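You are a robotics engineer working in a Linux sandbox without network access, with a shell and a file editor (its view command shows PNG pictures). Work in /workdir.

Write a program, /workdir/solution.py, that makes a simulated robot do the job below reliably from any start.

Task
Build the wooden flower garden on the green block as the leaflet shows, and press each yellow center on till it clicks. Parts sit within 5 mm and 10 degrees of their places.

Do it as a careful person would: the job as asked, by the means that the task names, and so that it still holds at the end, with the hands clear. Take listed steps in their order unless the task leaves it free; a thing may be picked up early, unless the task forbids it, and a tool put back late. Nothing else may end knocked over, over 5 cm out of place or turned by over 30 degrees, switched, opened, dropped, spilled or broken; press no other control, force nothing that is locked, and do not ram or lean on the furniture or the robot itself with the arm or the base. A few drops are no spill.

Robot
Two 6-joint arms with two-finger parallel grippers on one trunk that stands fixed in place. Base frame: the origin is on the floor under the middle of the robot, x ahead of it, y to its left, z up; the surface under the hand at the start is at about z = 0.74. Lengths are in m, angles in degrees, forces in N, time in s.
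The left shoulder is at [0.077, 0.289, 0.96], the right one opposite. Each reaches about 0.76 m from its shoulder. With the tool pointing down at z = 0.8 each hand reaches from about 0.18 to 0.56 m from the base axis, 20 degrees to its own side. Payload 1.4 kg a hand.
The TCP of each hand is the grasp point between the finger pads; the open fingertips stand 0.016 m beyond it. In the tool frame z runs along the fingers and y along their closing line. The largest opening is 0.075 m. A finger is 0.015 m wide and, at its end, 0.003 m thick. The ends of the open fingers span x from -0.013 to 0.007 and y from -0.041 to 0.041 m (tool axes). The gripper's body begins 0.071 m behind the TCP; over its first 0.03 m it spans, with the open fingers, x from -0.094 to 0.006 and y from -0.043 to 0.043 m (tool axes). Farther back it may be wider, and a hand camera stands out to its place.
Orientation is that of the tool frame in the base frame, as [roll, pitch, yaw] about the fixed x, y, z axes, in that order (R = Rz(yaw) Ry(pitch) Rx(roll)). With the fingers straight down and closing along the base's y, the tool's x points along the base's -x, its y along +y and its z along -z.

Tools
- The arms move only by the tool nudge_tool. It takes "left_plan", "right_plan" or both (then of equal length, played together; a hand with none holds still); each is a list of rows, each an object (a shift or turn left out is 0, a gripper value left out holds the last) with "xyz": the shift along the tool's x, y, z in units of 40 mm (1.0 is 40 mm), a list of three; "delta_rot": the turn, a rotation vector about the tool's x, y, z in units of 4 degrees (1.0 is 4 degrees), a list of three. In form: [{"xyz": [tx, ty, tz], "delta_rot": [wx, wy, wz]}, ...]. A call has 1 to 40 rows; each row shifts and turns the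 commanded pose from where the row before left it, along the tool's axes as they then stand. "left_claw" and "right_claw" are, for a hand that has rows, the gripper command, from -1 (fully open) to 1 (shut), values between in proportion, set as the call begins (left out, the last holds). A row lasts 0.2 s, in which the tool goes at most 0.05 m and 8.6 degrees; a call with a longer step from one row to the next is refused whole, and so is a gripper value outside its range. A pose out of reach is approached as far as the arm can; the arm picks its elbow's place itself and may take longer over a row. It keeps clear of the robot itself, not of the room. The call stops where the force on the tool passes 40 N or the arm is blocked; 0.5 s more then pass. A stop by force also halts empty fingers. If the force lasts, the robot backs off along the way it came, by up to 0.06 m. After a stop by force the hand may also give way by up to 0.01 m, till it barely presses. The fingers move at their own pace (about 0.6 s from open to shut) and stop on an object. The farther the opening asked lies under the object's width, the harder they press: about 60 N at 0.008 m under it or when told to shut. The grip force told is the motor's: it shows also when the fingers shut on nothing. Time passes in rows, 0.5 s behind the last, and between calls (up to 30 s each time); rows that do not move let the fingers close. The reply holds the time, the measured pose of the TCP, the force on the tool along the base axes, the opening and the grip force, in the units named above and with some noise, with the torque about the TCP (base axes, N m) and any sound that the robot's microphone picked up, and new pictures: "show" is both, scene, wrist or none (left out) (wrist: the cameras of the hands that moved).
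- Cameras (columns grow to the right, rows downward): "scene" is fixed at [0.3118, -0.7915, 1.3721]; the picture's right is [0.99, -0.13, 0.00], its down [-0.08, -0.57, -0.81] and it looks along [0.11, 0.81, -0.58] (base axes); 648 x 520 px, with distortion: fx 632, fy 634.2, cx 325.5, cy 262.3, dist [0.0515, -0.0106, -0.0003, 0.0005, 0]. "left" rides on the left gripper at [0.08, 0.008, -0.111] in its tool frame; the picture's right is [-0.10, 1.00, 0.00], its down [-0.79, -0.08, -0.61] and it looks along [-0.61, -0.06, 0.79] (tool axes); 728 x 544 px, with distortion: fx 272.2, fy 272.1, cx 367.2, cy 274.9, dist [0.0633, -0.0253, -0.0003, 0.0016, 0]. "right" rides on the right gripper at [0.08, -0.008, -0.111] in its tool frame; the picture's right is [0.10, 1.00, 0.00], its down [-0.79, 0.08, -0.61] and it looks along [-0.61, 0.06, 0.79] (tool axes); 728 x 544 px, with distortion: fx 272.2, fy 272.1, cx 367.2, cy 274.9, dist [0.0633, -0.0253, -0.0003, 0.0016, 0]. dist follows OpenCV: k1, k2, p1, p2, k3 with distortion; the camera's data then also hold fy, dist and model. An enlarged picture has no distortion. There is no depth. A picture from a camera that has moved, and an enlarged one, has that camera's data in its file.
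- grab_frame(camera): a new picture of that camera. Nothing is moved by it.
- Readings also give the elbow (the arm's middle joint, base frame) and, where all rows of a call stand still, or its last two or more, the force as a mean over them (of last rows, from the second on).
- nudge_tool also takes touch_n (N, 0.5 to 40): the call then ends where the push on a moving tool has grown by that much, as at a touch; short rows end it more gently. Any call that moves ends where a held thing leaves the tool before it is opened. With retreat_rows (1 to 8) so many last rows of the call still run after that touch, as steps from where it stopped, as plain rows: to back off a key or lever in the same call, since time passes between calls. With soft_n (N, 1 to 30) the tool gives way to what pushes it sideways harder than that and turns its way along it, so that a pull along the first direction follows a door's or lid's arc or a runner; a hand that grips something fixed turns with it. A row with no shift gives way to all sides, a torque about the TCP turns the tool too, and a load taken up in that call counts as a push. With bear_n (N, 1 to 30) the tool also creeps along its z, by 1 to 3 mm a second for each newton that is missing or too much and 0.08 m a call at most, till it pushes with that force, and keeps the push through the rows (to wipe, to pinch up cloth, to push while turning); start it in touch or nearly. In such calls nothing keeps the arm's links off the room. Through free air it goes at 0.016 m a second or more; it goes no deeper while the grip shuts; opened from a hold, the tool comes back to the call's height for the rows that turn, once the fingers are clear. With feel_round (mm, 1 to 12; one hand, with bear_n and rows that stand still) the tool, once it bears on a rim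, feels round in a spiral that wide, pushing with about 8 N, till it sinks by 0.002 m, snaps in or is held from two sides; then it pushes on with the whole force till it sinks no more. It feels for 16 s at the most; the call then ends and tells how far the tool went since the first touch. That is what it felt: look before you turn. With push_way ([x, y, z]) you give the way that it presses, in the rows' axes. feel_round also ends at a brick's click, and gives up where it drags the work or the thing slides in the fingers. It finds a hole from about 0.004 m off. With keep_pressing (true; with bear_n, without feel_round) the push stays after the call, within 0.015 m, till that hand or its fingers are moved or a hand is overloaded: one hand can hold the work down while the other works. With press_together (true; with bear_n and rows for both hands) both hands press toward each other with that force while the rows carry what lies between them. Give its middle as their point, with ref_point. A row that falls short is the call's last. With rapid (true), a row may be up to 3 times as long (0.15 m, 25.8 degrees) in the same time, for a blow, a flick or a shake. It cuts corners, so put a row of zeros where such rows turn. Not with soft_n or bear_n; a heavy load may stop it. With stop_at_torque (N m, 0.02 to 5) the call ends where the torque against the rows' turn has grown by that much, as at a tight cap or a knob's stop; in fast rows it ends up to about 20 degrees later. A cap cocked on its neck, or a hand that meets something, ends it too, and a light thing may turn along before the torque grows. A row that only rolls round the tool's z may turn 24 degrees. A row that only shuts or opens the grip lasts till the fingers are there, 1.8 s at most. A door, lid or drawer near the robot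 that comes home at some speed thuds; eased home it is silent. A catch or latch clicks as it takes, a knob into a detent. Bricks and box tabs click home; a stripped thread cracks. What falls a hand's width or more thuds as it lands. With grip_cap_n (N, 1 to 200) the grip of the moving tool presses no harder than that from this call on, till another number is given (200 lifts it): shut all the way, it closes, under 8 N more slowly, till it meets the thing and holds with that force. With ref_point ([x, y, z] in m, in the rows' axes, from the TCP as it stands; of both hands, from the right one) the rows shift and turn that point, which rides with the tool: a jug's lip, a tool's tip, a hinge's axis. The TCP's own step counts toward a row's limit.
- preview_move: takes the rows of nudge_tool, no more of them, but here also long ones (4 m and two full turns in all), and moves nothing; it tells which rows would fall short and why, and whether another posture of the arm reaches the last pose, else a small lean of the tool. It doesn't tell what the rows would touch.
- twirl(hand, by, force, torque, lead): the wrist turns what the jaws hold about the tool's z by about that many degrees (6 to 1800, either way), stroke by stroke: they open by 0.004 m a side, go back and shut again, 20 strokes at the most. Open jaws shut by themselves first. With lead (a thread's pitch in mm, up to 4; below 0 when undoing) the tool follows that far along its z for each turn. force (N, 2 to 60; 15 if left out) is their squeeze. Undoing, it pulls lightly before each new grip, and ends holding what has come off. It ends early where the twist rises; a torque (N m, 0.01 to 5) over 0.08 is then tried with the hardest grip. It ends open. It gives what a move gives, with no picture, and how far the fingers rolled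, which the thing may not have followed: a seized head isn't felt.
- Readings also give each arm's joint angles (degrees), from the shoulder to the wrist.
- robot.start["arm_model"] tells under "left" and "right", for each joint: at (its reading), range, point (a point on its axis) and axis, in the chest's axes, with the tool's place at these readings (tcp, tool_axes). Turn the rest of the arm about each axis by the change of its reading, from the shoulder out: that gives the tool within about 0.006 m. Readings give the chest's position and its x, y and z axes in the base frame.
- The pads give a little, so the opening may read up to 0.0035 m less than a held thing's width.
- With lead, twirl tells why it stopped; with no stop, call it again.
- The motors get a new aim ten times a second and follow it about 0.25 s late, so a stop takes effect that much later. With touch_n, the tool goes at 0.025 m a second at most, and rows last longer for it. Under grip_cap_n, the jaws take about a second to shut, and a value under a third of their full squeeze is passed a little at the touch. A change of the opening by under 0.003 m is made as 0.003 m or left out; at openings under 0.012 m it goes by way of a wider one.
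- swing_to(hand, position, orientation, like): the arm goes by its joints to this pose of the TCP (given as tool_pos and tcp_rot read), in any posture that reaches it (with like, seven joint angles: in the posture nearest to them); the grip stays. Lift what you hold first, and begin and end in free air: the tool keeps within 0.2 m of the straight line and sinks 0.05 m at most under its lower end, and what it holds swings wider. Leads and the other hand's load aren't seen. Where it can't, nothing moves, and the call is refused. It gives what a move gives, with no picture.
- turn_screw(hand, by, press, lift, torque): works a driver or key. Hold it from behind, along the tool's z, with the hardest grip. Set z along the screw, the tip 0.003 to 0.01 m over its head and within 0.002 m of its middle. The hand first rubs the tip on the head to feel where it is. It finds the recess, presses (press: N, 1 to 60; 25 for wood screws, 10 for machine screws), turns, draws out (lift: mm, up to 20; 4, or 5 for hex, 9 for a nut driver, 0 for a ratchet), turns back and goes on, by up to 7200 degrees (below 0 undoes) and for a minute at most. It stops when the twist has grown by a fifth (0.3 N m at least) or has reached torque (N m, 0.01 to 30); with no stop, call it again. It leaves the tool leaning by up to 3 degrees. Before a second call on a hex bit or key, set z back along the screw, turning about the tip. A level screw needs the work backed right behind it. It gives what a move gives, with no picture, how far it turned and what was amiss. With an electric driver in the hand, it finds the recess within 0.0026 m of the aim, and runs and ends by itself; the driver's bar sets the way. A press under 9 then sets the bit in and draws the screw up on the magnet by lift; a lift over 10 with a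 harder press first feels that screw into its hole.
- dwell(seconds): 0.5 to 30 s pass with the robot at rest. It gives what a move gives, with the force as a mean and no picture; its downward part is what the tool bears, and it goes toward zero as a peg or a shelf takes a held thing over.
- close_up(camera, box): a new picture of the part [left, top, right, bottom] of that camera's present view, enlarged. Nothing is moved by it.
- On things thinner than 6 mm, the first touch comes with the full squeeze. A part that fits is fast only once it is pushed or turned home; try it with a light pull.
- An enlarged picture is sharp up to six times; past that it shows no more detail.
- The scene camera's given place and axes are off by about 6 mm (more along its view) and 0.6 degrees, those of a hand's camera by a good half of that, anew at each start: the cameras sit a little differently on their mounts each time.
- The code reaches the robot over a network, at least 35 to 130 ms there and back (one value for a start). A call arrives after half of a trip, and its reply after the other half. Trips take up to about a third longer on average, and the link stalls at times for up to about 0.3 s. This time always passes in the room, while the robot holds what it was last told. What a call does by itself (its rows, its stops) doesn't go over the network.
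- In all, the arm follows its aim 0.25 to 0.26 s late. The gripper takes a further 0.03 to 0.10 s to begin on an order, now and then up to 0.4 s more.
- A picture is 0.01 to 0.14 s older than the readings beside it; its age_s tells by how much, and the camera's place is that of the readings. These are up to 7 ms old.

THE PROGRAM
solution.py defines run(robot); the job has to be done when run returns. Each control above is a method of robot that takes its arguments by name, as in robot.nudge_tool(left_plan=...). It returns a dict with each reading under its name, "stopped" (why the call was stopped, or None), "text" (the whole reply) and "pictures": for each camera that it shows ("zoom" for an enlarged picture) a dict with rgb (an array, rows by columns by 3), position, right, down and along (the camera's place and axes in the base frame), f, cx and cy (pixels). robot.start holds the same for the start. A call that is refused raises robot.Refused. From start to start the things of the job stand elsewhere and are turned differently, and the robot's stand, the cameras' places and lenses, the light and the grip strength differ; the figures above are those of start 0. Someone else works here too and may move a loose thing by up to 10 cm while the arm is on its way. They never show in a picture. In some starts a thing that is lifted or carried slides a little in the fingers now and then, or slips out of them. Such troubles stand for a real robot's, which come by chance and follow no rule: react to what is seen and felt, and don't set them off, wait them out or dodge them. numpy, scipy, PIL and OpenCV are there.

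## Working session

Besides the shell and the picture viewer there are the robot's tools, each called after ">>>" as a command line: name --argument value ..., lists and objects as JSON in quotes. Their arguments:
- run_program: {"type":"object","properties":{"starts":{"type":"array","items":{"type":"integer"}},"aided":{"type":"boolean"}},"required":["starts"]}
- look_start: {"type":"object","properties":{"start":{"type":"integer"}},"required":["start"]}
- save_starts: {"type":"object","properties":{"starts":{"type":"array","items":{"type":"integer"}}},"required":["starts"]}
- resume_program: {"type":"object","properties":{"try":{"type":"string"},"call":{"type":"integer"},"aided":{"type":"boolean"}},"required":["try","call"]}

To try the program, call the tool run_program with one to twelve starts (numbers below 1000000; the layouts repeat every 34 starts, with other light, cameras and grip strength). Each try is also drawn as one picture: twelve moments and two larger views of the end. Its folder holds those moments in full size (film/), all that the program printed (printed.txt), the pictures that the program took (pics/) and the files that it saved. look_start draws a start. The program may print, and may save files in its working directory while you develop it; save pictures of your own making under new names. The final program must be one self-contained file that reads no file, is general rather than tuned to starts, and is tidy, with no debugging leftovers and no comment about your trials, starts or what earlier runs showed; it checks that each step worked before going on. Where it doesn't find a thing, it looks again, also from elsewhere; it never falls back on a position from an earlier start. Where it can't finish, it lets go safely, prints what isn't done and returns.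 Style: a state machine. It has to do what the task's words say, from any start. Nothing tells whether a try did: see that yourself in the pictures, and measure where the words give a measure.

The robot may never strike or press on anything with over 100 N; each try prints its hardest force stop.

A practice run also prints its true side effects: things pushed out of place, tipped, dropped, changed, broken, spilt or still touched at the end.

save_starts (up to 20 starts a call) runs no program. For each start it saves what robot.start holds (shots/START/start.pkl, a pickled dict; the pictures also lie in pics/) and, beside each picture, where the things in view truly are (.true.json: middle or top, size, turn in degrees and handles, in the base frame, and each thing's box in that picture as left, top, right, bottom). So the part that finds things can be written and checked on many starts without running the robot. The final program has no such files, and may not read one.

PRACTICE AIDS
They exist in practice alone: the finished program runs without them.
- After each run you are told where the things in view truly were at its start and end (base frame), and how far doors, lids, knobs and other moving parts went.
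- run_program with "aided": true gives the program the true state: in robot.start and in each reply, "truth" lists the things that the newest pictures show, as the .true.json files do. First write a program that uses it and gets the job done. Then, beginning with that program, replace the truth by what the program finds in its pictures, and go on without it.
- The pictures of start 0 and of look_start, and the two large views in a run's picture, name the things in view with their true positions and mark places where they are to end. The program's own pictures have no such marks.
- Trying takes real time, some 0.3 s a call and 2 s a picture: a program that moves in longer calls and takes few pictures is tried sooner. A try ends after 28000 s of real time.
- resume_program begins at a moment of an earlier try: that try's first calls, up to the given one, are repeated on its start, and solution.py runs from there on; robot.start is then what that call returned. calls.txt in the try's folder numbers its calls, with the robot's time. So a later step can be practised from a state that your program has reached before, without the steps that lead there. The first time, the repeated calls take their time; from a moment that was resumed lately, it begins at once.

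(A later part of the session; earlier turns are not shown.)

```bash
cd /workdir; cat src/j_machine.py
```

```text
# --------------------------------------------------------------------------
# The state machine
# --------------------------------------------------------------------------

NAMES = ('lawn', 'holder', 'long stem', 'middling stem', 'short stem', 'fence', 'pink blossom', 'purple blossom',
         'red blossom', 'toadstool', 'leaf', 'leaf', 'leaf', 'center', 'center', 'center')

PATIENCE = 30  # setbacks

# After misses at a mouth the aim goes a little off: along the line of sight, where pictures are least sure, and across.
DITHER = np.array([(0, 0), (0, 0), (0.8, 0), (-0.8, 0), (0, 0.7), (0, -0.7), (1.5, 0), (-1.5, 0)]) * MM

# Where to look round from: the hand, its x and y, heading and lean.  The first round is always made.
FIRST_ROUND = (('right', 0.24, -0.14, 0, 10), ('right', 0.24, -0.26, 0, 0), ('right', 0.36, -0.32, 20, 0),
               ('right', 0.36, -0.20, -40, 10), ('right', 0.44, -0.20, 0, 10),
               ('left', 0.24, -0.02, 0, 10), ('left', 0.36, 0.04, -20, 10), ('left', 0.36, 0.28, -80, 0))
SECOND_ROUND = (('left', 0.36, 0.22, 40, 0), ('left', 0.28, 0.28, -80, 0), ('left', 0.24, 0.04, 0, 0),
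                ('right', 0.44, -0.26, 0, 20), ('right', 0.40, -0.26, -60, 30), ('right', 0.32, -0.44, 40, 0))


class Gardener:
    """Each state is a method that does its piece of work, checks it, and returns the next state."""

    def __init__(self, robot):
        belief = Belief()
        self.things = [Thing(belief, name) for name in NAMES]
        self.lawn, self.holder, self.steps = *self.things[:2], leaflet(self.things)
        self.hands = {name: Worker(robot, belief, name, self.things) for name in ('right', 'left')}
        self.hand, self.step, self.haul, self.part = self.hands['right'], self.steps[0], None, None
        self.target = np.eye(4)  # the tool pose that the hand is bound for
        self.origin = np.eye(4)  # where the held part was picked up
        self.turn = 0.0  # which of the part's equal poses it is put on in
        self.aside = np.zeros(3)  # how far off its seat it is aimed
        self.tries = collections.Counter()  # at each gate
        self.sights = self.blind = self.setbacks = 0
        self.in_the_way, self.inspected, self.trouble = [], False, None

    def run(self, state):
        while state:
            try:
                state = state()
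            except Exception as trouble:  # a refused call or a senseless picture is a setback like any other
                self.trouble, self.setbacks = str(trouble), self.setbacks + 1
                state = self.recover if self.setbacks < PATIENCE + 6 else self.report

    # Helpers

    def use(self, hand):
        """Only one hand works at a time; the other waits at its own side."""
        for other in self.hands.values():
            if other is not hand and not other.parked:
                self.hand = other
                other.park()
        self.hand = hand

    def able_hands(self):
        return [hand for hand in self.hands.values() if hand.has_bearings]

    def look_from(self, name, x, y, heading, lean):
        self.use(self.hands[name])
        T = pose([x, y, 0.99], tool_turn(heading * DEG, lean * DEG))
        self.hand.travel(inverse(T, self.hand.side), show='wrist')
        self.hand.view().review()

    def look_at(self, thing, rank):
        """Take the camera to a thing, to the vantage of that rank.  False if there is none."""
        poses = vantages(self.able_hands(), thing, self.things)
        if poses:
            hand, T = poses[rank % len(poses)]
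            self.use(hand)
            hand.travel(hand.reach(T), FULL_OPENING, show='wrist')
        return bool(poses)

    def study(self, thing):
        """Find out from near by whether and how a loose thing lies where it is believed to."""
        if not self.look_at(thing, 2 * self.step.searches - 2):
            return thing.forget()
        view = self.hand.view()
        view.review()
        if thing.found and not self.hand.close_up(view, apply(thing.world(), thing.shape.corners)).find(thing):
            thing.forget()

    def flower(self, step):
        """The done steps whose parts move when this step's part is touched: a stem and all that is on it."""
        root = step.part if step.base is self.lawn else step.base
        return [other for other in self.steps if other.part and root in (other.part, other.base)]

    def unsettle(self, step):
        """Allow for a stem having toppled to another side of its hole, and for what is on it having turned."""
        for other in self.flower(step):
            if other.part is not self.hand.load:
                other.part.put(other.base, other.seat @ at_mm(yaw=yaw_of(other.part.local)), other.play())

    def glance(self, view, step):
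        for other in self.flower(step):
            view.glance(other.part)

    def spun_fit(self, view, step):
        """The fit of a part that may have spun far round on its stem.  None unless enough of it shows."""
        part, yaw = step.part, yaw_of(step.part.local)

        def trial(spin, restarts):
            part.put(step.base, step.seat @ at_mm(yaw=yaw + spin), step.play() + spread([0, 0, 2], 0))
            fit = view.fit(part, restarts)
            sight, coloured = view.filled(part, fit.T) if fit else (0, 0)
            return fit if sight > 0.12 and coloured > 0.6 else None

        spins = np.arange(0, 360 // part.kind.symmetry, 20) * DEG
        return trial(0, 12) or trial(max(spins, key=lambda spin: view.merit(part, trial(spin, 3))), 12)

    def remedy(self, step):
        """The step by whose part an askew part is righted and the turn that this takes, or None for now.

        A leaf under a blossom is out of reach.  So the blossom is turned to match it, and then both ride round
        with the stem when the center is turned.  Under its center, a blossom drags the stem part of the way.
        """
        flower = self.flower(step)
        if len(flower) < 3 or step is flower[0] or step.force:
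            return step, -step.twist
        leaf, blossom, capped = *flower[1:3], len(flower) > 3
        twist = leaf.twist * (leaf.verdict == 'askew' or capped)
        apart = wrap(twist - blossom.twist, 60 * DEG)
        if abs(apart) > 5 * DEG or step is blossom and not twist:
            return blossom, apart * (1 + 0.6 * capped)
        return (flower[3], apart / 2 - twist) if capped else None

    def grasp_pose(self):
        part, grip = self.part, self.haul.grip
        way = room_for(part, self.things).best(self.hand, part, part.handy(), grip)
        self.target = way.T @ grip.T
        return self.target if way.cost < NEVER else None

    def vacant(self, T):
        """Whether the held part has room at T.  Upright, a stem or the fence goes back into the holder."""
        stands = self.part.name in HOLDER_PLACES and tilt_of(T) < 25 * DEG
        return stands or room_for(self.part, self.things).gap(self.part.shape, T) > 0

    def tool_at(self, up):
        """Where the tool has to be for the held part to be so far above its goal."""
        goal = self.haul.spot if self.haul.spot is not None else self.step.goal()
        if self.haul.spot is not None:
            return shifted(goal @ pose(turn=rot_z(self.turn)), up * UP) @ inv(self.part.local)
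        return goal @ pose(up * UP + self.aside, rot_z(self.turn)) @ inv(self.part.local)

    def offset(self):
        """Where the held part's foot is from the seat that it is aimed at, along the seat's axes."""
        return apply(inv(self.step.goal()), self.part.world()[:3, 3]) - self.aside

    def meeting(self):
        """Points around the held part's foot and around the mouth that it goes to."""
        foot = self.part.shape.points[self.part.shape.points[:, 2] < 0.02]
        mouth = box((-9, 9), (-9, 9), (-20 * (self.step.base is not self.lawn), 0)) * MM + self.step.depth * UP
        return np.vstack([apply(self.part.world(), foot), apply(self.step.goal(), mouth)])

    def hover(self, gate, tolerances):
        """Come down to just over a gate, again and again until lined up.  False if something is in the way."""
        inner = gate < self.step.depth
        for allowed in np.array(tolerances) * MM + 0.3 * MM * inner:
            offset = self.offset()
            if norm(offset[:2]) < allowed and gate + 0.8 * MM < offset[2] < gate + 6.5 * MM:
                break
            self.hand.settle(self.tool_at(gate + 3.2 * MM), self.tool_at(gate + (10 if inner else 13) * MM))
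            if self.offset()[2] > gate + 10 * MM:
                return False
        return True

    def sink(self, height, slack=3.2 * MM):
        """Lower the held part to a height above its seat.  False if it does not get there."""
        self.hand.glide(self.tool_at(height), 0.004)
        return self.offset()[2] < max(height + slack, 6 * MM)

    def get_through(self, gate, tries):
        """Line up over a gate and sink through it, with a new aim after each miss."""
        heading = yaw_of(inv(self.step.goal()) @ self.hand.world())
        for _ in range(tries):
            self.aside = rot_z(heading)[:, :2] @ DITHER[self.tries[gate] % len(DITHER)]
            self.tries[gate] += 1
            if (self.hover(gate, (0.55, 0.55, 0.65, 0.8, 1.0, 1.3))
                    and (not self.step.gentle or self.sink(gate - 2.7 * MM, 1.9 * MM)) and self.sink(gate - 5.5 * MM)):
                return True
        return False

    def take_up(self, haul):
        self.haul, self.part, self.aside = haul, haul.part, np.zeros(3)
        self.sights = self.blind = 0
        self.tries.clear()
        return self.approach

    # States

    def survey(self):
        for vantage in FIRST_ROUND + SECOND_ROUND:
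            if vantage in FIRST_ROUND or not all(thing.found for thing in self.things):
                self.look_from(*vantage)
        self.in_the_way = [thing for thing in self.things if thing.name in {step.name for step in self.steps[5:]}]
        return self.choose

    def prepare(self):
        """Move a part while it can still be reached, if the flowers would hem it in."""
        part = self.in_the_way.pop()
        haul = part.found and self.lawn.found and plan_ahead(self.steps, part, self.able_hands(), self.things)
        return self.take_up(haul) if haul else self.choose

    def choose(self):
        """See to the parts that are on, then take up the next step with the part and grip that suit it best."""
        unseen = [step for step in self.steps if step.part and not step.verdict and step.looks < 4]
        askew = [step for step in self.steps if step.verdict == 'askew' and step.fixes < 7 and self.remedy(step)]
        undone = [step for step in self.steps if not step.part][:1]
        if self.setbacks >= PATIENCE:
            return self.finish
        if self.in_the_way:
            return self.prepare
        if unseen:
            self.step = max(unseen[::-1], key=lambda step: step.name == 'leaf')  # where a leaf shows, its flower does
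            return self.inspect
        if askew:
            askew[0].fixes += 1
            self.step, spin = self.remedy(askew[0])
            self.step.part.spin = np.clip(spin, -50 * DEG, 50 * DEG)
            haul = plan_straightening(self.step.part, self.able_hands(), self.things)
            return self.take_up(haul) if haul.cost < NEVER else self.choose
        if not undone and not self.inspected:
            self.inspected = True
            for step in self.steps:
                step.verdict, step.looks = None, 0
            return self.choose
        if not undone or undone[0].hauls >= 16 or undone[0].searches >= 6:
            return self.finish
        self.step = step = undone[0]
        step.hauls += 1
        hauls = [plan(step, thing, self.able_hands(), self.things) for thing in self.things
                 if thing.name == step.name and thing.found and not thing.placed]
        return self.take_up(min(hauls, key=COST)) if hauls and min(hauls, key=COST).cost < NEVER else self.search

    def search(self):
        """Look afresh at the step's parts, and everywhere for the missing.  They may have fallen over."""
        self.step.searches += 1
        sought = [thing for thing in self.things if thing.name == self.step.name and not thing.placed]
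        for thing in sought:
            if thing.found:
                self.study(thing)
            elif self.step.searches > 1:
                thing.lose()
            elif thing.last_seen is not None:
                thing.lay(thing.last_seen)
                self.study(thing)
        for vantage in FIRST_ROUND + SECOND_ROUND:
            if not all(thing.certain for thing in sought):
                self.look_from(*vantage)
        return self.choose

    def approach(self):
        """Hover over the part, or else where it shows well, and see exactly where it is now."""
        self.use(self.haul.hand)
        hand, part, T = self.hand, self.part, self.grasp_pose()
        if T is None:
            return self.choose
        T = shifted(T, HOVER * UP)
        if in_view(hand, T, part) < 0.5 and not part.placed:
            T = next((other for _, other in vantages([hand], part, self.things) if in_view(hand, other, part) > 0.7), T)
        hand.travel(hand.reach(T), self.haul.grip.wide, show='wrist')
        before, view = part.world(), hand.view()
        part.stir()
        view.review()
        if not part.found or norm(part.world()[:3, 3] - before[:3, 3]) > 0.02:
            return self.choose
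        part.stir()
        if part.placed:
            self.unsettle(self.step)
            self.glance(view, self.step)
        close = hand.close_up(view, apply(part.world(), part.shape.corners))
        if not (close.find(part) if part.fallen or not part.upright else close.observe(part, 12) or part.placed):
            part.forget()
            raise Setback(f'the {part.name} cannot be made out')
        return self.grip

    def grip(self):
        """Come down, see that the part still lies between the fingers, and shut them."""
        hand, part, grip, T = self.hand, self.part, self.haul.grip, self.grasp_pose()
        if T is None:
            return self.choose
        if norm((hand.world() - shifted(T, HOVER * UP)) * [1, 1, 1, 10]) > 0.5:
            hand.travel(hand.reach(shifted(T, HOVER * UP)))
        hand.glide(shifted(T, (HOVER - 8 * MM) * UP), free=True)
        for _ in range(3):
            if norm((hand.world() - T)[:2, 3]) > 2 * MM:
                hand.settle(shifted(T, (HOVER - 8 * MM) * UP), shifted(T, HOVER * UP))
        hand.glide(T, 0.007)
        miss = (hand.world() - T)[:3, 3]
        if miss[2] > 1.5 * MM or norm(miss) > 3 * MM:
            hand.glide(shifted(T, -0.6 * miss), 0.004)
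        view = hand.view()
        sight, coloured = view.filled(part)
        if not (view.observe(part, 3) or view.fit(part, least=0.35) or coloured > 0.5 or sight < 0.2 or part.placed):
            part.forget()
            raise Setback(f'the {part.name} is no longer there')
        T = nearest_equal(part, part.handy(), T @ inv(grip.T)) @ grip.T
        hand.fingers(0)
        if not -4.5 * MM < hand.opening - grip.width < 3 * MM:
            raise Setback(f'the fingers missed the {part.name}')
        miss = pose_twist(inv(hand.world()) @ T) * [1, 0, 1, 0, 1, 0]  # the pads square up the rest
        self.origin = part.handy()
        part.put(hand, twist_pose(miss) @ inv(grip.T), np.zeros((6, 6)))
        hand.load, packed, part.packed, part.fallen = part, part.packed, False, False
        hand.loosen(0.5)
        if part.placed:
            return self.straighten
        if packed:  # it would jam in the holder unless it stands upright
            foot = apply(part.world(), HOLE_DEPTH / 2 * MM * UP) - (HOLE_DEPTH / 2 - 2) * MM * UP
            hand.glide(pose(foot, rot_z(yaw_of(part.world()))) @ inv(part.local), 0.004)
            hand.lift(HOLE_DEPTH * MM, stride=0.006)
            self.holder.stir(3, 3)
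        hand.lift(HOVER - packed * HOLE_DEPTH * MM)
        return self.carry

    def carry(self):
        """Bring the part to where the camera sees both it and what it goes onto."""
        hand, part, step, grip, spot = self.hand, self.part, self.step, self.haul.grip, self.haul.spot
        if spot is None:
            goal = step.goal()
            way = room_for(part, self.things, onto=step.base).best(hand, part, goal, grip, step)
        else:
            goal, way = spot, room_for(part, self.things).best(hand, part, spot, grip)
        self.target, self.turn = way.T @ grip.T, yaw_of(inv(goal) @ way.T)
        poses = sight_poses(hand, step, self.tool_at(step.depth)) if spot is None else [self.tool_at(0.03)]
        self.sights += 1
        if way.cost >= NEVER or not poses or self.sights > 10:
            return self.put_away if spot is None else self.let_go
        hand.travel(hand.reach(poses[self.blind % min(len(poses), 6)]), show='wrist')
        return self.sight if spot is None else self.set_down

    def sight(self):
        """Measure the held part and what it goes onto in the same pictures."""
        hand, part, step = self.hand, self.part, self.step
        view, expected = hand.view(), step.goal()
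        self.unsettle(step)
        if not view.take_bearings(self.lawn):
            raise Setback('the lawn is not in sight')
        if norm(step.goal()[:3, 3] - expected[:3, 3]) > 0.02:
            return self.carry
        if self.blind:
            hand.see_load(view, 1 + min(self.blind, 3))
        self.glance(view, step)
        close = hand.close_up(view, self.meeting())
        held = hand.see_load(close)
        riders = [other.part for other in self.flower(step) if 'blossom' in other.name]
        riders = [close.observe(rider, 6) for rider in riders]
        base = close.observe(step.base, 15)
        if not held or 'stem' in part.name and self.blind < 3 and not held.confirms(np.zeros(3), 4.2 * MM):
            self.blind += 1
            return self.carry
        tip = (step.seat[2, 3] + step.depth) * UP
        if step.base is not self.lawn and not any(riders) and not (base and base.confirms(tip, 2.9 * MM)):
            self.blind += 1
            return self.carry
        for thing in [part] + [other.part for other in self.flower(step)]:
            view.observe(thing, 3)
        tips = apply(inv(part.local), finger_shape(round(hand.opening / MM), False).corners)
        slid = tips[:, 2].min() < -1.0 * MM and step.force or tilt_of(self.haul.grip.T @ part.local) > 20 * DEG
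        return self.put_away if slid else self.line_up

    def line_up(self):
        """Hold the part just over the mouth, and make sure of it in a last look."""
        hand, part, step = self.hand, self.part, self.step
        self.hover(step.depth, (1.0, 1.5))
        view = hand.view()
        hand.loosen(0.15)
        if not view.accept(self.lawn, view.fit(self.lawn, 2, least=0.5)) and view.filled(self.lawn)[0] > 0.4:
            return self.back_out
        close = hand.close_up(view, self.meeting())
        if not close.accept(part, close.fit(part, 3, least=part.kind.support - 0.1)):
            return self.back_out
        close.observe(step.base, 3)
        for other in self.flower(step):
            (close if 'blossom' in other.name else view).observe(other.part, 2)
        return self.enter

    def enter(self):
        """Lower the part bit by bit, and feel from how far it sinks whether it goes on."""
        step, last = self.step, 3 * MM if self.step.force else -0.7 * MM
        self.hand.clicks = 0
        for gate, tries in step.gates:
            if gate < step.depth and not self.sink(gate + 3.2 * MM) or not self.get_through(gate, tries):
                return self.back_out
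        heights = gate - np.array([11.5, 21, 31]) * MM
        if not all(self.sink(height) for height in [*heights[heights > last + 2 * MM], last]):
            return self.back_out
        return self.press if step.force else self.release

    def back_out(self):
        """Lift the part clear, to measure everything afresh from another side."""
        self.hand.glide(self.tool_at(self.step.depth + 14 * MM), 0.01)
        self.hand.loosen(0.4)
        self.blind, self.aside = self.blind + 1, np.zeros(3)
        return self.carry

    def press(self):
        """Press a center on along its stem, harder and harder, until it clicks."""
        hand, along = self.hand, -self.step.goal()[:3, 2]
        force = 0
        while force < 37 and not hand.clicks:
            force += 3
            if not hand.bear(self.tool_at(self.offset()[2] - 0.6 * MM), force * along):
                break
            self.aside = self.aside - 0.6 * (self.offset() + self.aside) * [1, 1, 0]  # against drifting sideways
        for force in np.linspace(force * (not hand.adrift), 0, 4)[1:]:
            self.aside = self.aside * 0.4 * (not hand.adrift)
            hand.bear(self.tool_at(self.offset()[2] + 1.2 * MM), force * along)
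        return self.plumb if hand.clicks else self.back_out

    def straighten(self):
        """Turn a part that is on about its stem, and put it down on its seat."""
        hand, part, step = self.hand, self.part, self.step
        hand.see_load(hand.view())
        free = step is self.flower(step)[-1] and not step.force  # then it is lifted, to leave its stem at rest
        yaw, height, arc = yaw_of(inv(step.goal()) @ part.world()), self.offset()[2] + 1.5 * MM * free, []
        for self.turn in np.linspace(yaw, yaw + part.spin, 6):
            arc.append(hand.reach(self.tool_at(height)))
        hand.move(arc, 0.006, free=False)
        hand.glide(self.tool_at(-0.3 * MM), 0.004)
        return self.plumb

    def plumb(self):
        """Bring the part straight over its stem's hole, for a flower that is let go at a lean stays so."""
        hand, part = self.hand, self.part
        part.placed, self.aside = True, np.zeros(3)
        view = hand.view()
        view.accept(self.lawn, view.fit(self.lawn, 2, least=0.5))
        hand.see_load(hand.close_up(view, apply(part.world(), part.shape.corners)))
        self.unsettle(self.step)
        height = self.offset()[2]
        for allowed in np.array([1.0, 1.2, 1.5, 2.0]) * MM:
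            if norm(self.offset()[:2]) > allowed:
                hand.glide(self.tool_at(height), 0.004)
        return self.release

    def release(self):
        """Open the fingers and rise.  The flower, and in the end the whole garden, is to be checked anew."""
        hand, part, step = self.hand, self.part, self.step
        hand.fingers(self.haul.grip.slack)
        part.put(step.base, step.seat, step.play())
        hand.load, hand.burden, part.placed, step.part, self.inspected = None, np.zeros(6), True, part, False
        for other in self.flower(step):
            other.verdict, other.looks, other.doubts = None, 0, 0
        hand.lift(max(step.depth + 0.015, HOVER), show='wrist')
        return self.check

    def inspect(self):
        """Go and look at a part that is on, from a new side each time."""
        self.step.looks += 1
        return self.check if self.look_at(self.step.part, 2 * self.step.looks - 2) else self.choose

    def check(self):
        """Judge how the step's part sits and all else that shares its stem, and whether a finished flower leans."""
        hand, steps = self.hand, self.flower(self.step)
        view = hand.view()
        self.unsettle(self.step)
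        if not view.take_bearings(self.lawn):
            return self.choose
        self.glance(view, self.step)
        parts = [apply(step.part.world(), step.part.shape.corners) for step in steps[len(steps) > 1:]]
        close = hand.close_up(view, np.vstack(parts))
        view.observe(steps[0].part, 6)
        for step in steps[::-1]:
            part = step.part
            part.doubt(spread([0, 0, 2], 0))
            spins = step.base is not self.lawn and part.kind.symmetry < ROUND
            if close.accept(part, self.spun_fit(close, step) if spins else close.fit(part, 12)):
                error = inv(step.seat) @ part.local
                step.twist = wrap(yaw_of(error), 2 * np.pi / part.kind.symmetry) * spins
                high = error[2, 3] > 3.5 * MM and not step.force  # a center has clicked
                step.verdict, step.doubts = 'askew' if abs(step.twist) > 6 * DEG or high else 'good', 0
            elif len(steps) > 1 and step is steps[0]:
                step.verdict = steps[1].verdict and 'good'
            else:
                sight, coloured = view.filled(part)
                step.doubts += sight > 0.5 and coloured < 0.25
                if step.doubts >= 2:
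                    step.part, step.verdict = None, None
                    part.lose()
        top = steps[-1]
        if top.force and top.verdict:
            lean = inv(self.lawn.world() @ steps[0].seat) @ top.part.world()
            top.verdict = 'askew' if norm(lean[:2, 3]) > 3 * MM else 'good'
        return self.choose

    def put_away(self):
        """Give up on this grip, and choose a place for the part: where it came from, or else a free spot."""
        hand, part, space = self.hand, self.part, room_for(self.part, self.things)
        hand.mishaps.append(self.target)
        places = [T for rest in part.kind.rests + part.kind.tumbles for T in spots(part, self.things, rest)]
        options = (space.best(hand, part, T, self.haul.grip) for T in [self.origin] + places)
        way = next((way for way in options if way.cost < 12 and self.vacant(way.T)), None)
        self.haul = self.haul._replace(spot=way.T if way else self.origin)
        self.sights, self.setbacks = 0, self.setbacks + 1
        return self.carry if way else self.let_go

    def set_down(self):
        """Put the part on its spot."""
        hand, part, spot = self.hand, self.part, self.haul.spot
        view = hand.view()
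        view.review()
        if not self.vacant(spot):
            return self.put_away
        hand.see_load(hand.close_up(view, apply(part.world(), part.shape.corners)))
        hand.settle(self.tool_at(0.021), self.tool_at(0.03))
        hand.glide(self.tool_at(-1.5 * MM), 0.006)
        hand.fingers(self.haul.grip.wide)
        hand.load, part.fallen = None, bool(part.kind.tumbles) and tilt_of(spot) > 15 * DEG
        part.lay(settled(spot), 3, 5)
        if part.name in HOLDER_PLACES and part.upright:
            part.eyes, part.packed = [], True
        hand.lift(HOVER)
        return self.choose

    def let_go(self):
        """With nowhere to put the part, lower it onto whatever is below and open the fingers."""
        hand, part = self.hand, self.hand.load
        drop = part.cloud()[:, 2].min() - TABLE
        hand.send([shifted(hand.aim, -down * UP) for down in np.arange(0.005, drop + 0.006, 0.005)], touch_n=8)
        hand.fingers(self.haul.grip.wide)
        hand.load, part.placed, part.fallen = None, False, True
        part.lay(part.world(), 10, 10)
        hand.withdraw()
        return self.choose

    def recover(self):
        """Get clear, and go on from what the hand still holds."""
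        hand, part = self.hand, self.hand.load
        if part and part.placed:
            return self.release
        if part and not hand.holding:
            hand.load = None
            part.lose()
            part.lay(pose([*part.world()[:2, 3], TABLE]))
        else:
            hand.mishaps.append(self.target)
        if hand.squeeze > 10 and not hand.load:
            hand.fingers(self.haul.grip.wide)
        if hand.world()[2, 3] < 0.98:
            hand.withdraw()
        if hand.load:
            return self.carry if self.setbacks < PATIENCE else self.let_go
        hand.view().review()
        return self.choose

    def finish(self):
        """Take both hands clear of the garden."""
        for hand in self.hands.values():
            self.hand = hand
            hand.park()
        return self.report

    def report(self):
        """Tell what is not done, if anything."""
        faults = {'Not put on': [step for step in self.steps if not step.part],
                  'Askew': [step for step in self.steps if step.part and step.verdict == 'askew'],
                  'Put on but not checked': [step for step in self.steps if step.part and not step.verdict]}
        for fault, steps in faults.items():
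            if steps:
                print(f'{fault}:', ', '.join(step.name for step in steps))
        if any(faults.values()) and self.trouble:
            print('The last setback:', self.trouble)


def run(robot):
    gardener = Gardener(robot)
    gardener.run(gardener.survey)
```

```bash
cd /workdir; cat src/g_sight.py src/i_crew.py
```

```text
# --------------------------------------------------------------------------
# Seeing: keeping the belief in step with the pictures
# --------------------------------------------------------------------------

SEARCH_GRID = np.stack(np.meshgrid(np.arange(0.14, 0.76, CELL), np.arange(-0.66, 0.46, CELL), 0, indexing='ij'),
                       -1)[:, :, 0]


def peaks(answers, least, apart):
    """The cells of the highest few answers."""
    for _ in range(4):
        row, column = np.unravel_index(answers.argmax(), answers.shape)
        if answers[row, column] < least:
            return
        yield row, column
        cv2.circle(answers, (int(column), int(row)), int(apart / CELL) + 2, 0, -1)


class Hand(Arm):
    """An arm with its camera, whose true mount is found from how the fingers show."""

    def __init__(self, robot, belief, name):
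        super().__init__(robot, belief, name)
        picture = Picture(robot.start['pictures'][name])
        self.camera, self.has_bearings = Frame(belief), False
        self.mishaps = []  # tool poses at which something went wrong
        self.dice = np.random.default_rng(0)
        self.camera.put(self, inv(self.told) @ picture.told, spread(3, 0.35))
        guess, cov, _ = belief.relation(self.camera, self)
        palm = Shape('dark', [box((-99, 9), (-70, 70), (-100, -42))])
        fit = Fit(picture, finger_shape(round(self.opening / MM), False), guess, cov, [(palm, guess)])
        if fit.support > 0.5:
            belief.learn(self.camera, self, fit)

    @property
    def shape(self):
        return finger_shape(round(self.opening / MM), True)


class View:
    """One picture of a hand's camera, held against the believed things."""

    def __init__(self, hand, data, things):
        self.hand, self.picture, self.things = hand, Picture(data), things
        self.belief, self.camera = hand.belief, hand.camera

    def screens(self, thing):
        back, lawn = inv(self.camera.world()), self.things[0]
        others = [(self.hand.shape, self.hand.world()), *solids(self.things, thing)]
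        others += [(HOLES, lawn.world())] * (thing.kind.colour == 'green' and lawn.found)
        return [(shape, back @ T) for shape, T in others]

    def sees(self, points, screens):
        """Which points of the camera's frame are in the picture and behind no screen."""
        free = self.picture.shows(self.picture.project(points)) & (points[:, 2] > 0.02)
        for screen, place in screens:
            back = inv(place)
            free[free] = ~screen.hides(back[:3, 3], apply(back, points[free]), 0.5 * MM)
        return free

    def filled(self, thing, T=None):
        """The share of a thing that is in sight, and the share of that which shows its colour."""
        T = inv(self.camera.world()) @ thing.world() if T is None else T
        points = thing.shape.core(thing.kind.colour)
        points = apply(T, points[~STALK.hides(inv(T)[:3, 3], points, 0)] if thing.shape is TOADSTOOL else points)
        free = self.sees(points + unit(points) * -4 * MM, self.screens(thing))
        if not free.any():
            return 0.0, 0.0
        columns, rows = np.int32(self.picture.project(points[free]) + 0.5).T
        return free.mean(), self.picture.mask(thing.kind.colour)[rows, columns].mean()

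    def fit(self, thing, restarts=0, start=None, least=None):
        """The best fit of a thing near where it is believed to be, or near a start.  None if it is poor."""
        guess, cov, _ = self.belief.relation(self.camera, thing)
        scope = None if start is None else spread(3 + 40 * thing.shape.radius, 4)
        screens, dice = self.screens(thing), self.hand.dice
        best = Fit(self.picture, thing.shape, guess, cov, screens, start, scope)
        for attempt in range(restarts):
            if best.support > 0.96:
                break
            if start is None and (attempt % 3 != 1 or best.support < 0.25):
                around, scatter, scope = guess, cov * (attempt > 0), cov / 6
            elif best.support > 0.25:
                around, scatter, scope = best.T, best.cov * 100, best.cov * 400
            else:
                break
            around = around @ twist_pose(dice.multivariate_normal(np.zeros(6), scatter))
            best = max(best, Fit(self.picture, thing.shape, guess, cov, screens, around, scope),
                       key=lambda fit: fit.count)
        least = (least or thing.kind.support) - thing.kind.dots * (self.picture.f > 500)
        return best if best.support > least and best.count >= 9 and best.surprise < 45 else None

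    def observe(self, thing, restarts=0, start=None):
        return self.accept(thing, self.fit(thing, restarts, start))

    def glance(self, thing):
        """Let a fit move a thing's estimate, but leave the last word to a closer view."""
        fit = self.fit(thing, 6)
        if fit:
            self.belief.learn(self.camera, thing, fit, for_good=False)
        return fit

    def accept(self, thing, fit):
        """Learn from a fit, if there is one.  A large correction is fitted anew before it counts."""
        if fit and norm(pose_twist(inv(fit.guess) @ fit.T)[3:5]) > 1.5 * DEG:
            self.belief.learn(self.camera, thing, fit, for_good=False)
            fit = self.fit(thing, 6, fit.T) or fit
        if fit:
            self.belief.learn(self.camera, thing, fit)
            thing.eyes.append(self.camera.world()[:3, 3])
        return fit

    def track(self, thing):
        """Observe a loose thing where it was, or else close by."""
        fit = self.observe(thing)
        if not fit and self.filled(thing)[0] > 0.4:
            cov = self.belief.cov.copy()
            thing.stir(6, 8)
            fit = self.fit(thing, 6, least=thing.kind.support + 0.1)
            if not (fit and self.merit(thing, fit) > 0 and self.accept(thing, fit)):
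                self.belief.cov, fit = cov, None
        return fit

    def guesses(self, thing, around=None, within=0):
        """Sets of rival poses on the table where a thing's colour has the form of its footprint."""
        picture, back = self.picture, inv(self.camera.world())
        mask = np.float32(picture.mask(thing.kind.colour))
        for other in self.things:
            if other.found and other is not thing and other.kind.colour == thing.kind.colour:
                pixels = picture.project(apply(back @ other.world(), other.shape.points))
                for lump in other.shape.lumps:
                    cv2.fillConvexPoly(mask, cv2.convexHull(np.int32(np.clip(pixels[lump], -3000, 3000))), 0)
        ground = SEARCH_GRID.copy()
        for block in self.things[:2]:
            if block.found and thing.fallen:
                over = np.abs(apply(inv(block.world()), SEARCH_GRID + TABLE * UP)) < block.shape.points.max(0)
                ground[over[..., 0] & over[..., 1], 2] = -block.shape.points[:, 2].min()
        near = 1 if around is None else np.float32(norm(SEARCH_GRID - around * [1, 1, 0], axis=2) < within)
        for rest in thing.rests:
            grid = apply(back, ground + rest.height * UP)
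            above = cv2.remap(mask, np.float32(picture.project(grid)), None, cv2.INTER_LINEAR) * (grid[..., 2] > 0.03)
            answers = np.array([cv2.filter2D(above, -1, rest.stamp(yaw), borderType=cv2.BORDER_CONSTANT)
                                for yaw in rest.yaws])
            for cell in peaks(answers.max(0) * near, 0.42 if thing.name != 'holder' else 0.3, rest.reach):
                yaw = rest.yaws[answers[:, cell[0], cell[1]].argmax()]
                yield [pose(ground[cell], rot_z(yaw + turn)) @ rest.T for turn in rest.rival_turns]

    def merit(self, thing, fit):
        """How well the picture bears a fit out.  The holder is known best by the stems that stand in it."""
        stems = [other.name for other in self.things if other.packed and 'stem' in other.name]
        if not fit or thing.name != 'holder' or not stems:
            return fit.count * fit.support if fit else 0
        posts = [(*HOLDER_PLACES[name], z) for name in stems for z in range(6, 50, 4)]
        pixels = self.picture.project(apply(fit.T, np.array(posts) * MM))
        columns, rows = np.int32(pixels[self.picture.shows(pixels)] + 0.5).T
        return fit.count * (self.picture.mask('green')[rows, columns].sum() / len(posts) - 0.3)

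    def find(self, thing):
        """Search for a thing, and for how it lies.  Where the picture leaves that open, it lies as it did."""
        back, holder = inv(self.camera.world()), self.things[1]
        if thing.packed and holder.found:
            thing.put(holder, at_mm(*HOLDER_PLACES[thing.name], -HOLE_DEPTH), np.zeros((6, 6)))
            thing.stir()
            if self.track(thing):
                return True
        last, finds = thing.world() if thing.found else thing.last_seen, []
        near = () if last is None else (apply(last, thing.shape.middle), 0.05 if thing.found else 0.18)
        for T in itertools.chain([last] * thing.found, *self.guesses(thing, *near)):
            thing.lay(T)
            fit = self.fit(thing, 3, back @ T)
            if self.merit(thing, fit) > 0:
                sight, coloured = self.filled(thing, fit.T)
                if sight > 0.6 and coloured > thing.kind.support - 0.15:
                    merit = self.merit(thing, fit) * np.exp(-fit.surprise / 100) * (1.2 if T is last else 1)
                    finds.append((-merit - 6 * (thing.upright and not thing.fallen), T, fit.T))
        for _, T, start in sorted(finds, key=COST):
            thing.lay(T)
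            if self.observe(thing, 0, start):
                return True
        return False

    def take_bearings(self, lawn):
        """The lawn block tells how far off a hand's readings are.  False if this picture cannot be trusted."""
        if not lawn.found:
            return self.find(lawn)
        if self.accept(lawn, self.fit(lawn, 2, least=0.58 if self.hand.has_bearings else None)):
            return True
        if self.hand.has_bearings and self.filled(lawn)[0] < 0.5:
            return True
        for rivals in self.guesses(lawn):
            T = min(rivals, key=lambda T: abs(wrap(yaw_of(T) - yaw_of(lawn.world()))))
            start = inv(self.camera.world()) @ T
            for _ in range(2):
                if self.observe(lawn, 3, start):
                    return True
                self.hand.doubt(ARM_DOUBT / 10)
                lawn.doubt(spread([40, 40, 0], [0, 0, 15]))
        return False

    def review(self):
        """Check every thing that is not in a hand or in its place, and search for the missing."""
        if not self.take_bearings(self.things[0]):
            return
        self.hand.has_bearings = True
        loose = [thing for thing in self.things[1:] if not thing.placed and not isinstance(thing.parent, Hand)]
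        for thing in loose:
            if thing.found and not self.track(thing):
                sight, coloured = self.filled(thing)
                gone = sight > 0.6 and coloured < 0.3 and not self.fit(thing, least=0.45)  # glare spares the outline
                if gone or sight > 0.8 and not (thing.certain and thing.upright):
                    thing.forget()
        for thing in loose:
            if not thing.found:
                self.find(thing)

# --------------------------------------------------------------------------
# What a hand can do
# --------------------------------------------------------------------------

IN_FINGERS = spread([2, 0.3, 2], [0.8, 2.5, 0.8])


class Setback(Exception):
    """Something did not go as planned."""


class Worker(Hand):
    """A hand that moves, looks and grips among the things."""

    def __init__(self, robot, belief, name, things):
        super().__init__(robot, belief, name)
        self.things, self.load, self.parked = things, None, False

    @property
    def holding(self):
        return self.squeeze > 10 and self.opening > 2 * MM

    def reach(self, T):
        q = self.posture(T)
        if q is None or leeway(q) < -2 * DEG:
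            raise Setback('out of reach')
        return q

    def move(self, path, stride, free=True, **options):
        self.parked, self.burden = False, np.zeros(6)
        done = self.follow(path, stride, free, **options)
        if self.load and not self.holding:
            raise Setback(f'the {self.load.name} has slipped out of the fingers')
        if not done:
            raise Setback('the hand ran into something')

    def travel(self, goal, opening=None, **options):
        """Go to a posture over everything, and set the opening on the way."""
        if self.adrift:
            self.adrift = False
            self.resync()
        space, gape = room_for(self.load, self.things), opening or self.opening
        path = space.route(self, goal, gape, 16 * MM) or space.route(self, goal, gape, 9 * MM)
        if not path:
            raise Setback('there is no free way')
        self.move(path, 0.04, **options, **(self.claw(opening) if opening else {}))

    def park(self):
        if not self.parked:
            self.travel(inverse(pose([0.26, -0.38 * self.side, 1.04], tool_turn(0, 15 * DEG)), self.side))
            self.parked = True

    def glide(self, T, stride=0.02, free=False, **options):
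        """Go straight to a true pose nearby."""
        here = self.world()
        step = pose_twist(inv(here) @ T)
        shares = np.linspace(0, 1, int(max(norm(step[:3]) / 0.025, norm(step[3:]) / (6 * DEG))) + 2)[1:]
        self.move([self.reach(between(here, T, share)) for share in shares], stride, free, **options)

    def lift(self, height, **options):
        self.glide(shifted(self.world(), height * UP), **options)

    def withdraw(self):
        """Rise in one plain row, which also works after a stop and close to the trunk."""
        for ahead in (0, 0.02):
            if self.send([shifted(self.aim, [ahead, 0, 0.035])], 1):
                break
        self.burden = np.zeros(6)

    def settle(self, T, above):
        """Come down on T from a pose above it, every joint with a run-up, which makes it stop true."""
        near = self.reach(T)
        run_up = self.reach(above) - near
        self.move([near + np.copysign(np.maximum(np.abs(run_up), 0.6 * DEG), run_up)], 0.02)
        self.move([near], 0.005)

    def bear(self, T, force, **options):
        """Stay at T and push the held part with a force, by leading each joint as its softness needs."""
        torques = push_torques(self.q, self.side, self.load.local[:3, 3], force)
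        friction = self.lag.mean(0) + np.tanh(torques / 0.5) * (self.lag[1] - self.lag[0]) / 2
        self.burden = -torques
        target = forward(self.reach(T) + friction + torques / STIFFNESS, self.side)
        step = pose_twist(inv(self.aim) @ target)
        rows = int(max(norm(step[:3]) / 0.005, norm(step[3:]) / (2 * DEG))) + 1
        return self.send([between(self.aim, target, (k + 1) / rows) for k in range(rows)], 1, **options)

    def claw(self, opening):
        return {self.name + '_claw': 1 - 2 * opening / FULL_OPENING}

    def fingers(self, opening, **options):
        self.send([], 4, **self.claw(opening), **options)

    def view(self):
        """The picture that came with the last move, else a new one."""
        pictures = self.reply['pictures']
        if self.name not in pictures:
            pictures.update(self.robot.grab_frame(camera=self.name)['pictures'])
        return View(self, pictures[self.name], self.things)

    def close_up(self, wide, points):
        """An enlarged view of some points of the base frame."""
        picture = wide.picture
        pixels = picture.project(apply(inv(self.camera.world()), points))
        size = np.array([picture.width, picture.height])
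        half = size * np.clip(((np.ptp(pixels, axis=0) + 24) / size).max(), 1 / 6, 0.6) / 2
        middle = np.clip((pixels.min(0) + pixels.max(0)) / 2, half, size - half)
        box = np.r_[middle - half, middle + half].round().astype(int).tolist()
        view = View(self, self.robot.close_up(camera=self.name, box=box)['pictures']['zoom'], self.things)
        self.told = view.picture.told @ inv(picture.told) @ self.told
        self.arrive(inverse(self.told, self.side))
        return view

    def see_load(self, view, share=1.0):
        """Fit the held part.  It is taken to have slid only if that explains the picture clearly better."""
        self.loosen(0.1)
        still, cov = view.fit(self.load, 3), self.belief.cov.copy()
        self.loosen(share)
        slid = view.fit(self.load, 18, least=0.85 if self.load.name == 'fence' else None)
        if still and not (slid and slid.count > 1.1 * still.count + 2):
            self.belief.cov = cov
            return view.accept(self.load, still)
        return view.accept(self.load, slid)

    def loosen(self, share=1.0):
        """Allow for the held part having slid between the pads."""
        lever = carry(inv(pose(PAD * UP)) @ self.load.local)
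        swivel = carry(pose(-apply(inv(self.load.local), PAD * UP)))[:, 5] * self.load.kind.swivel * DEG
        self.load.doubt((lever @ IN_FINGERS @ lever.T + np.outer(swivel, swivel)) * share ** 2)
```

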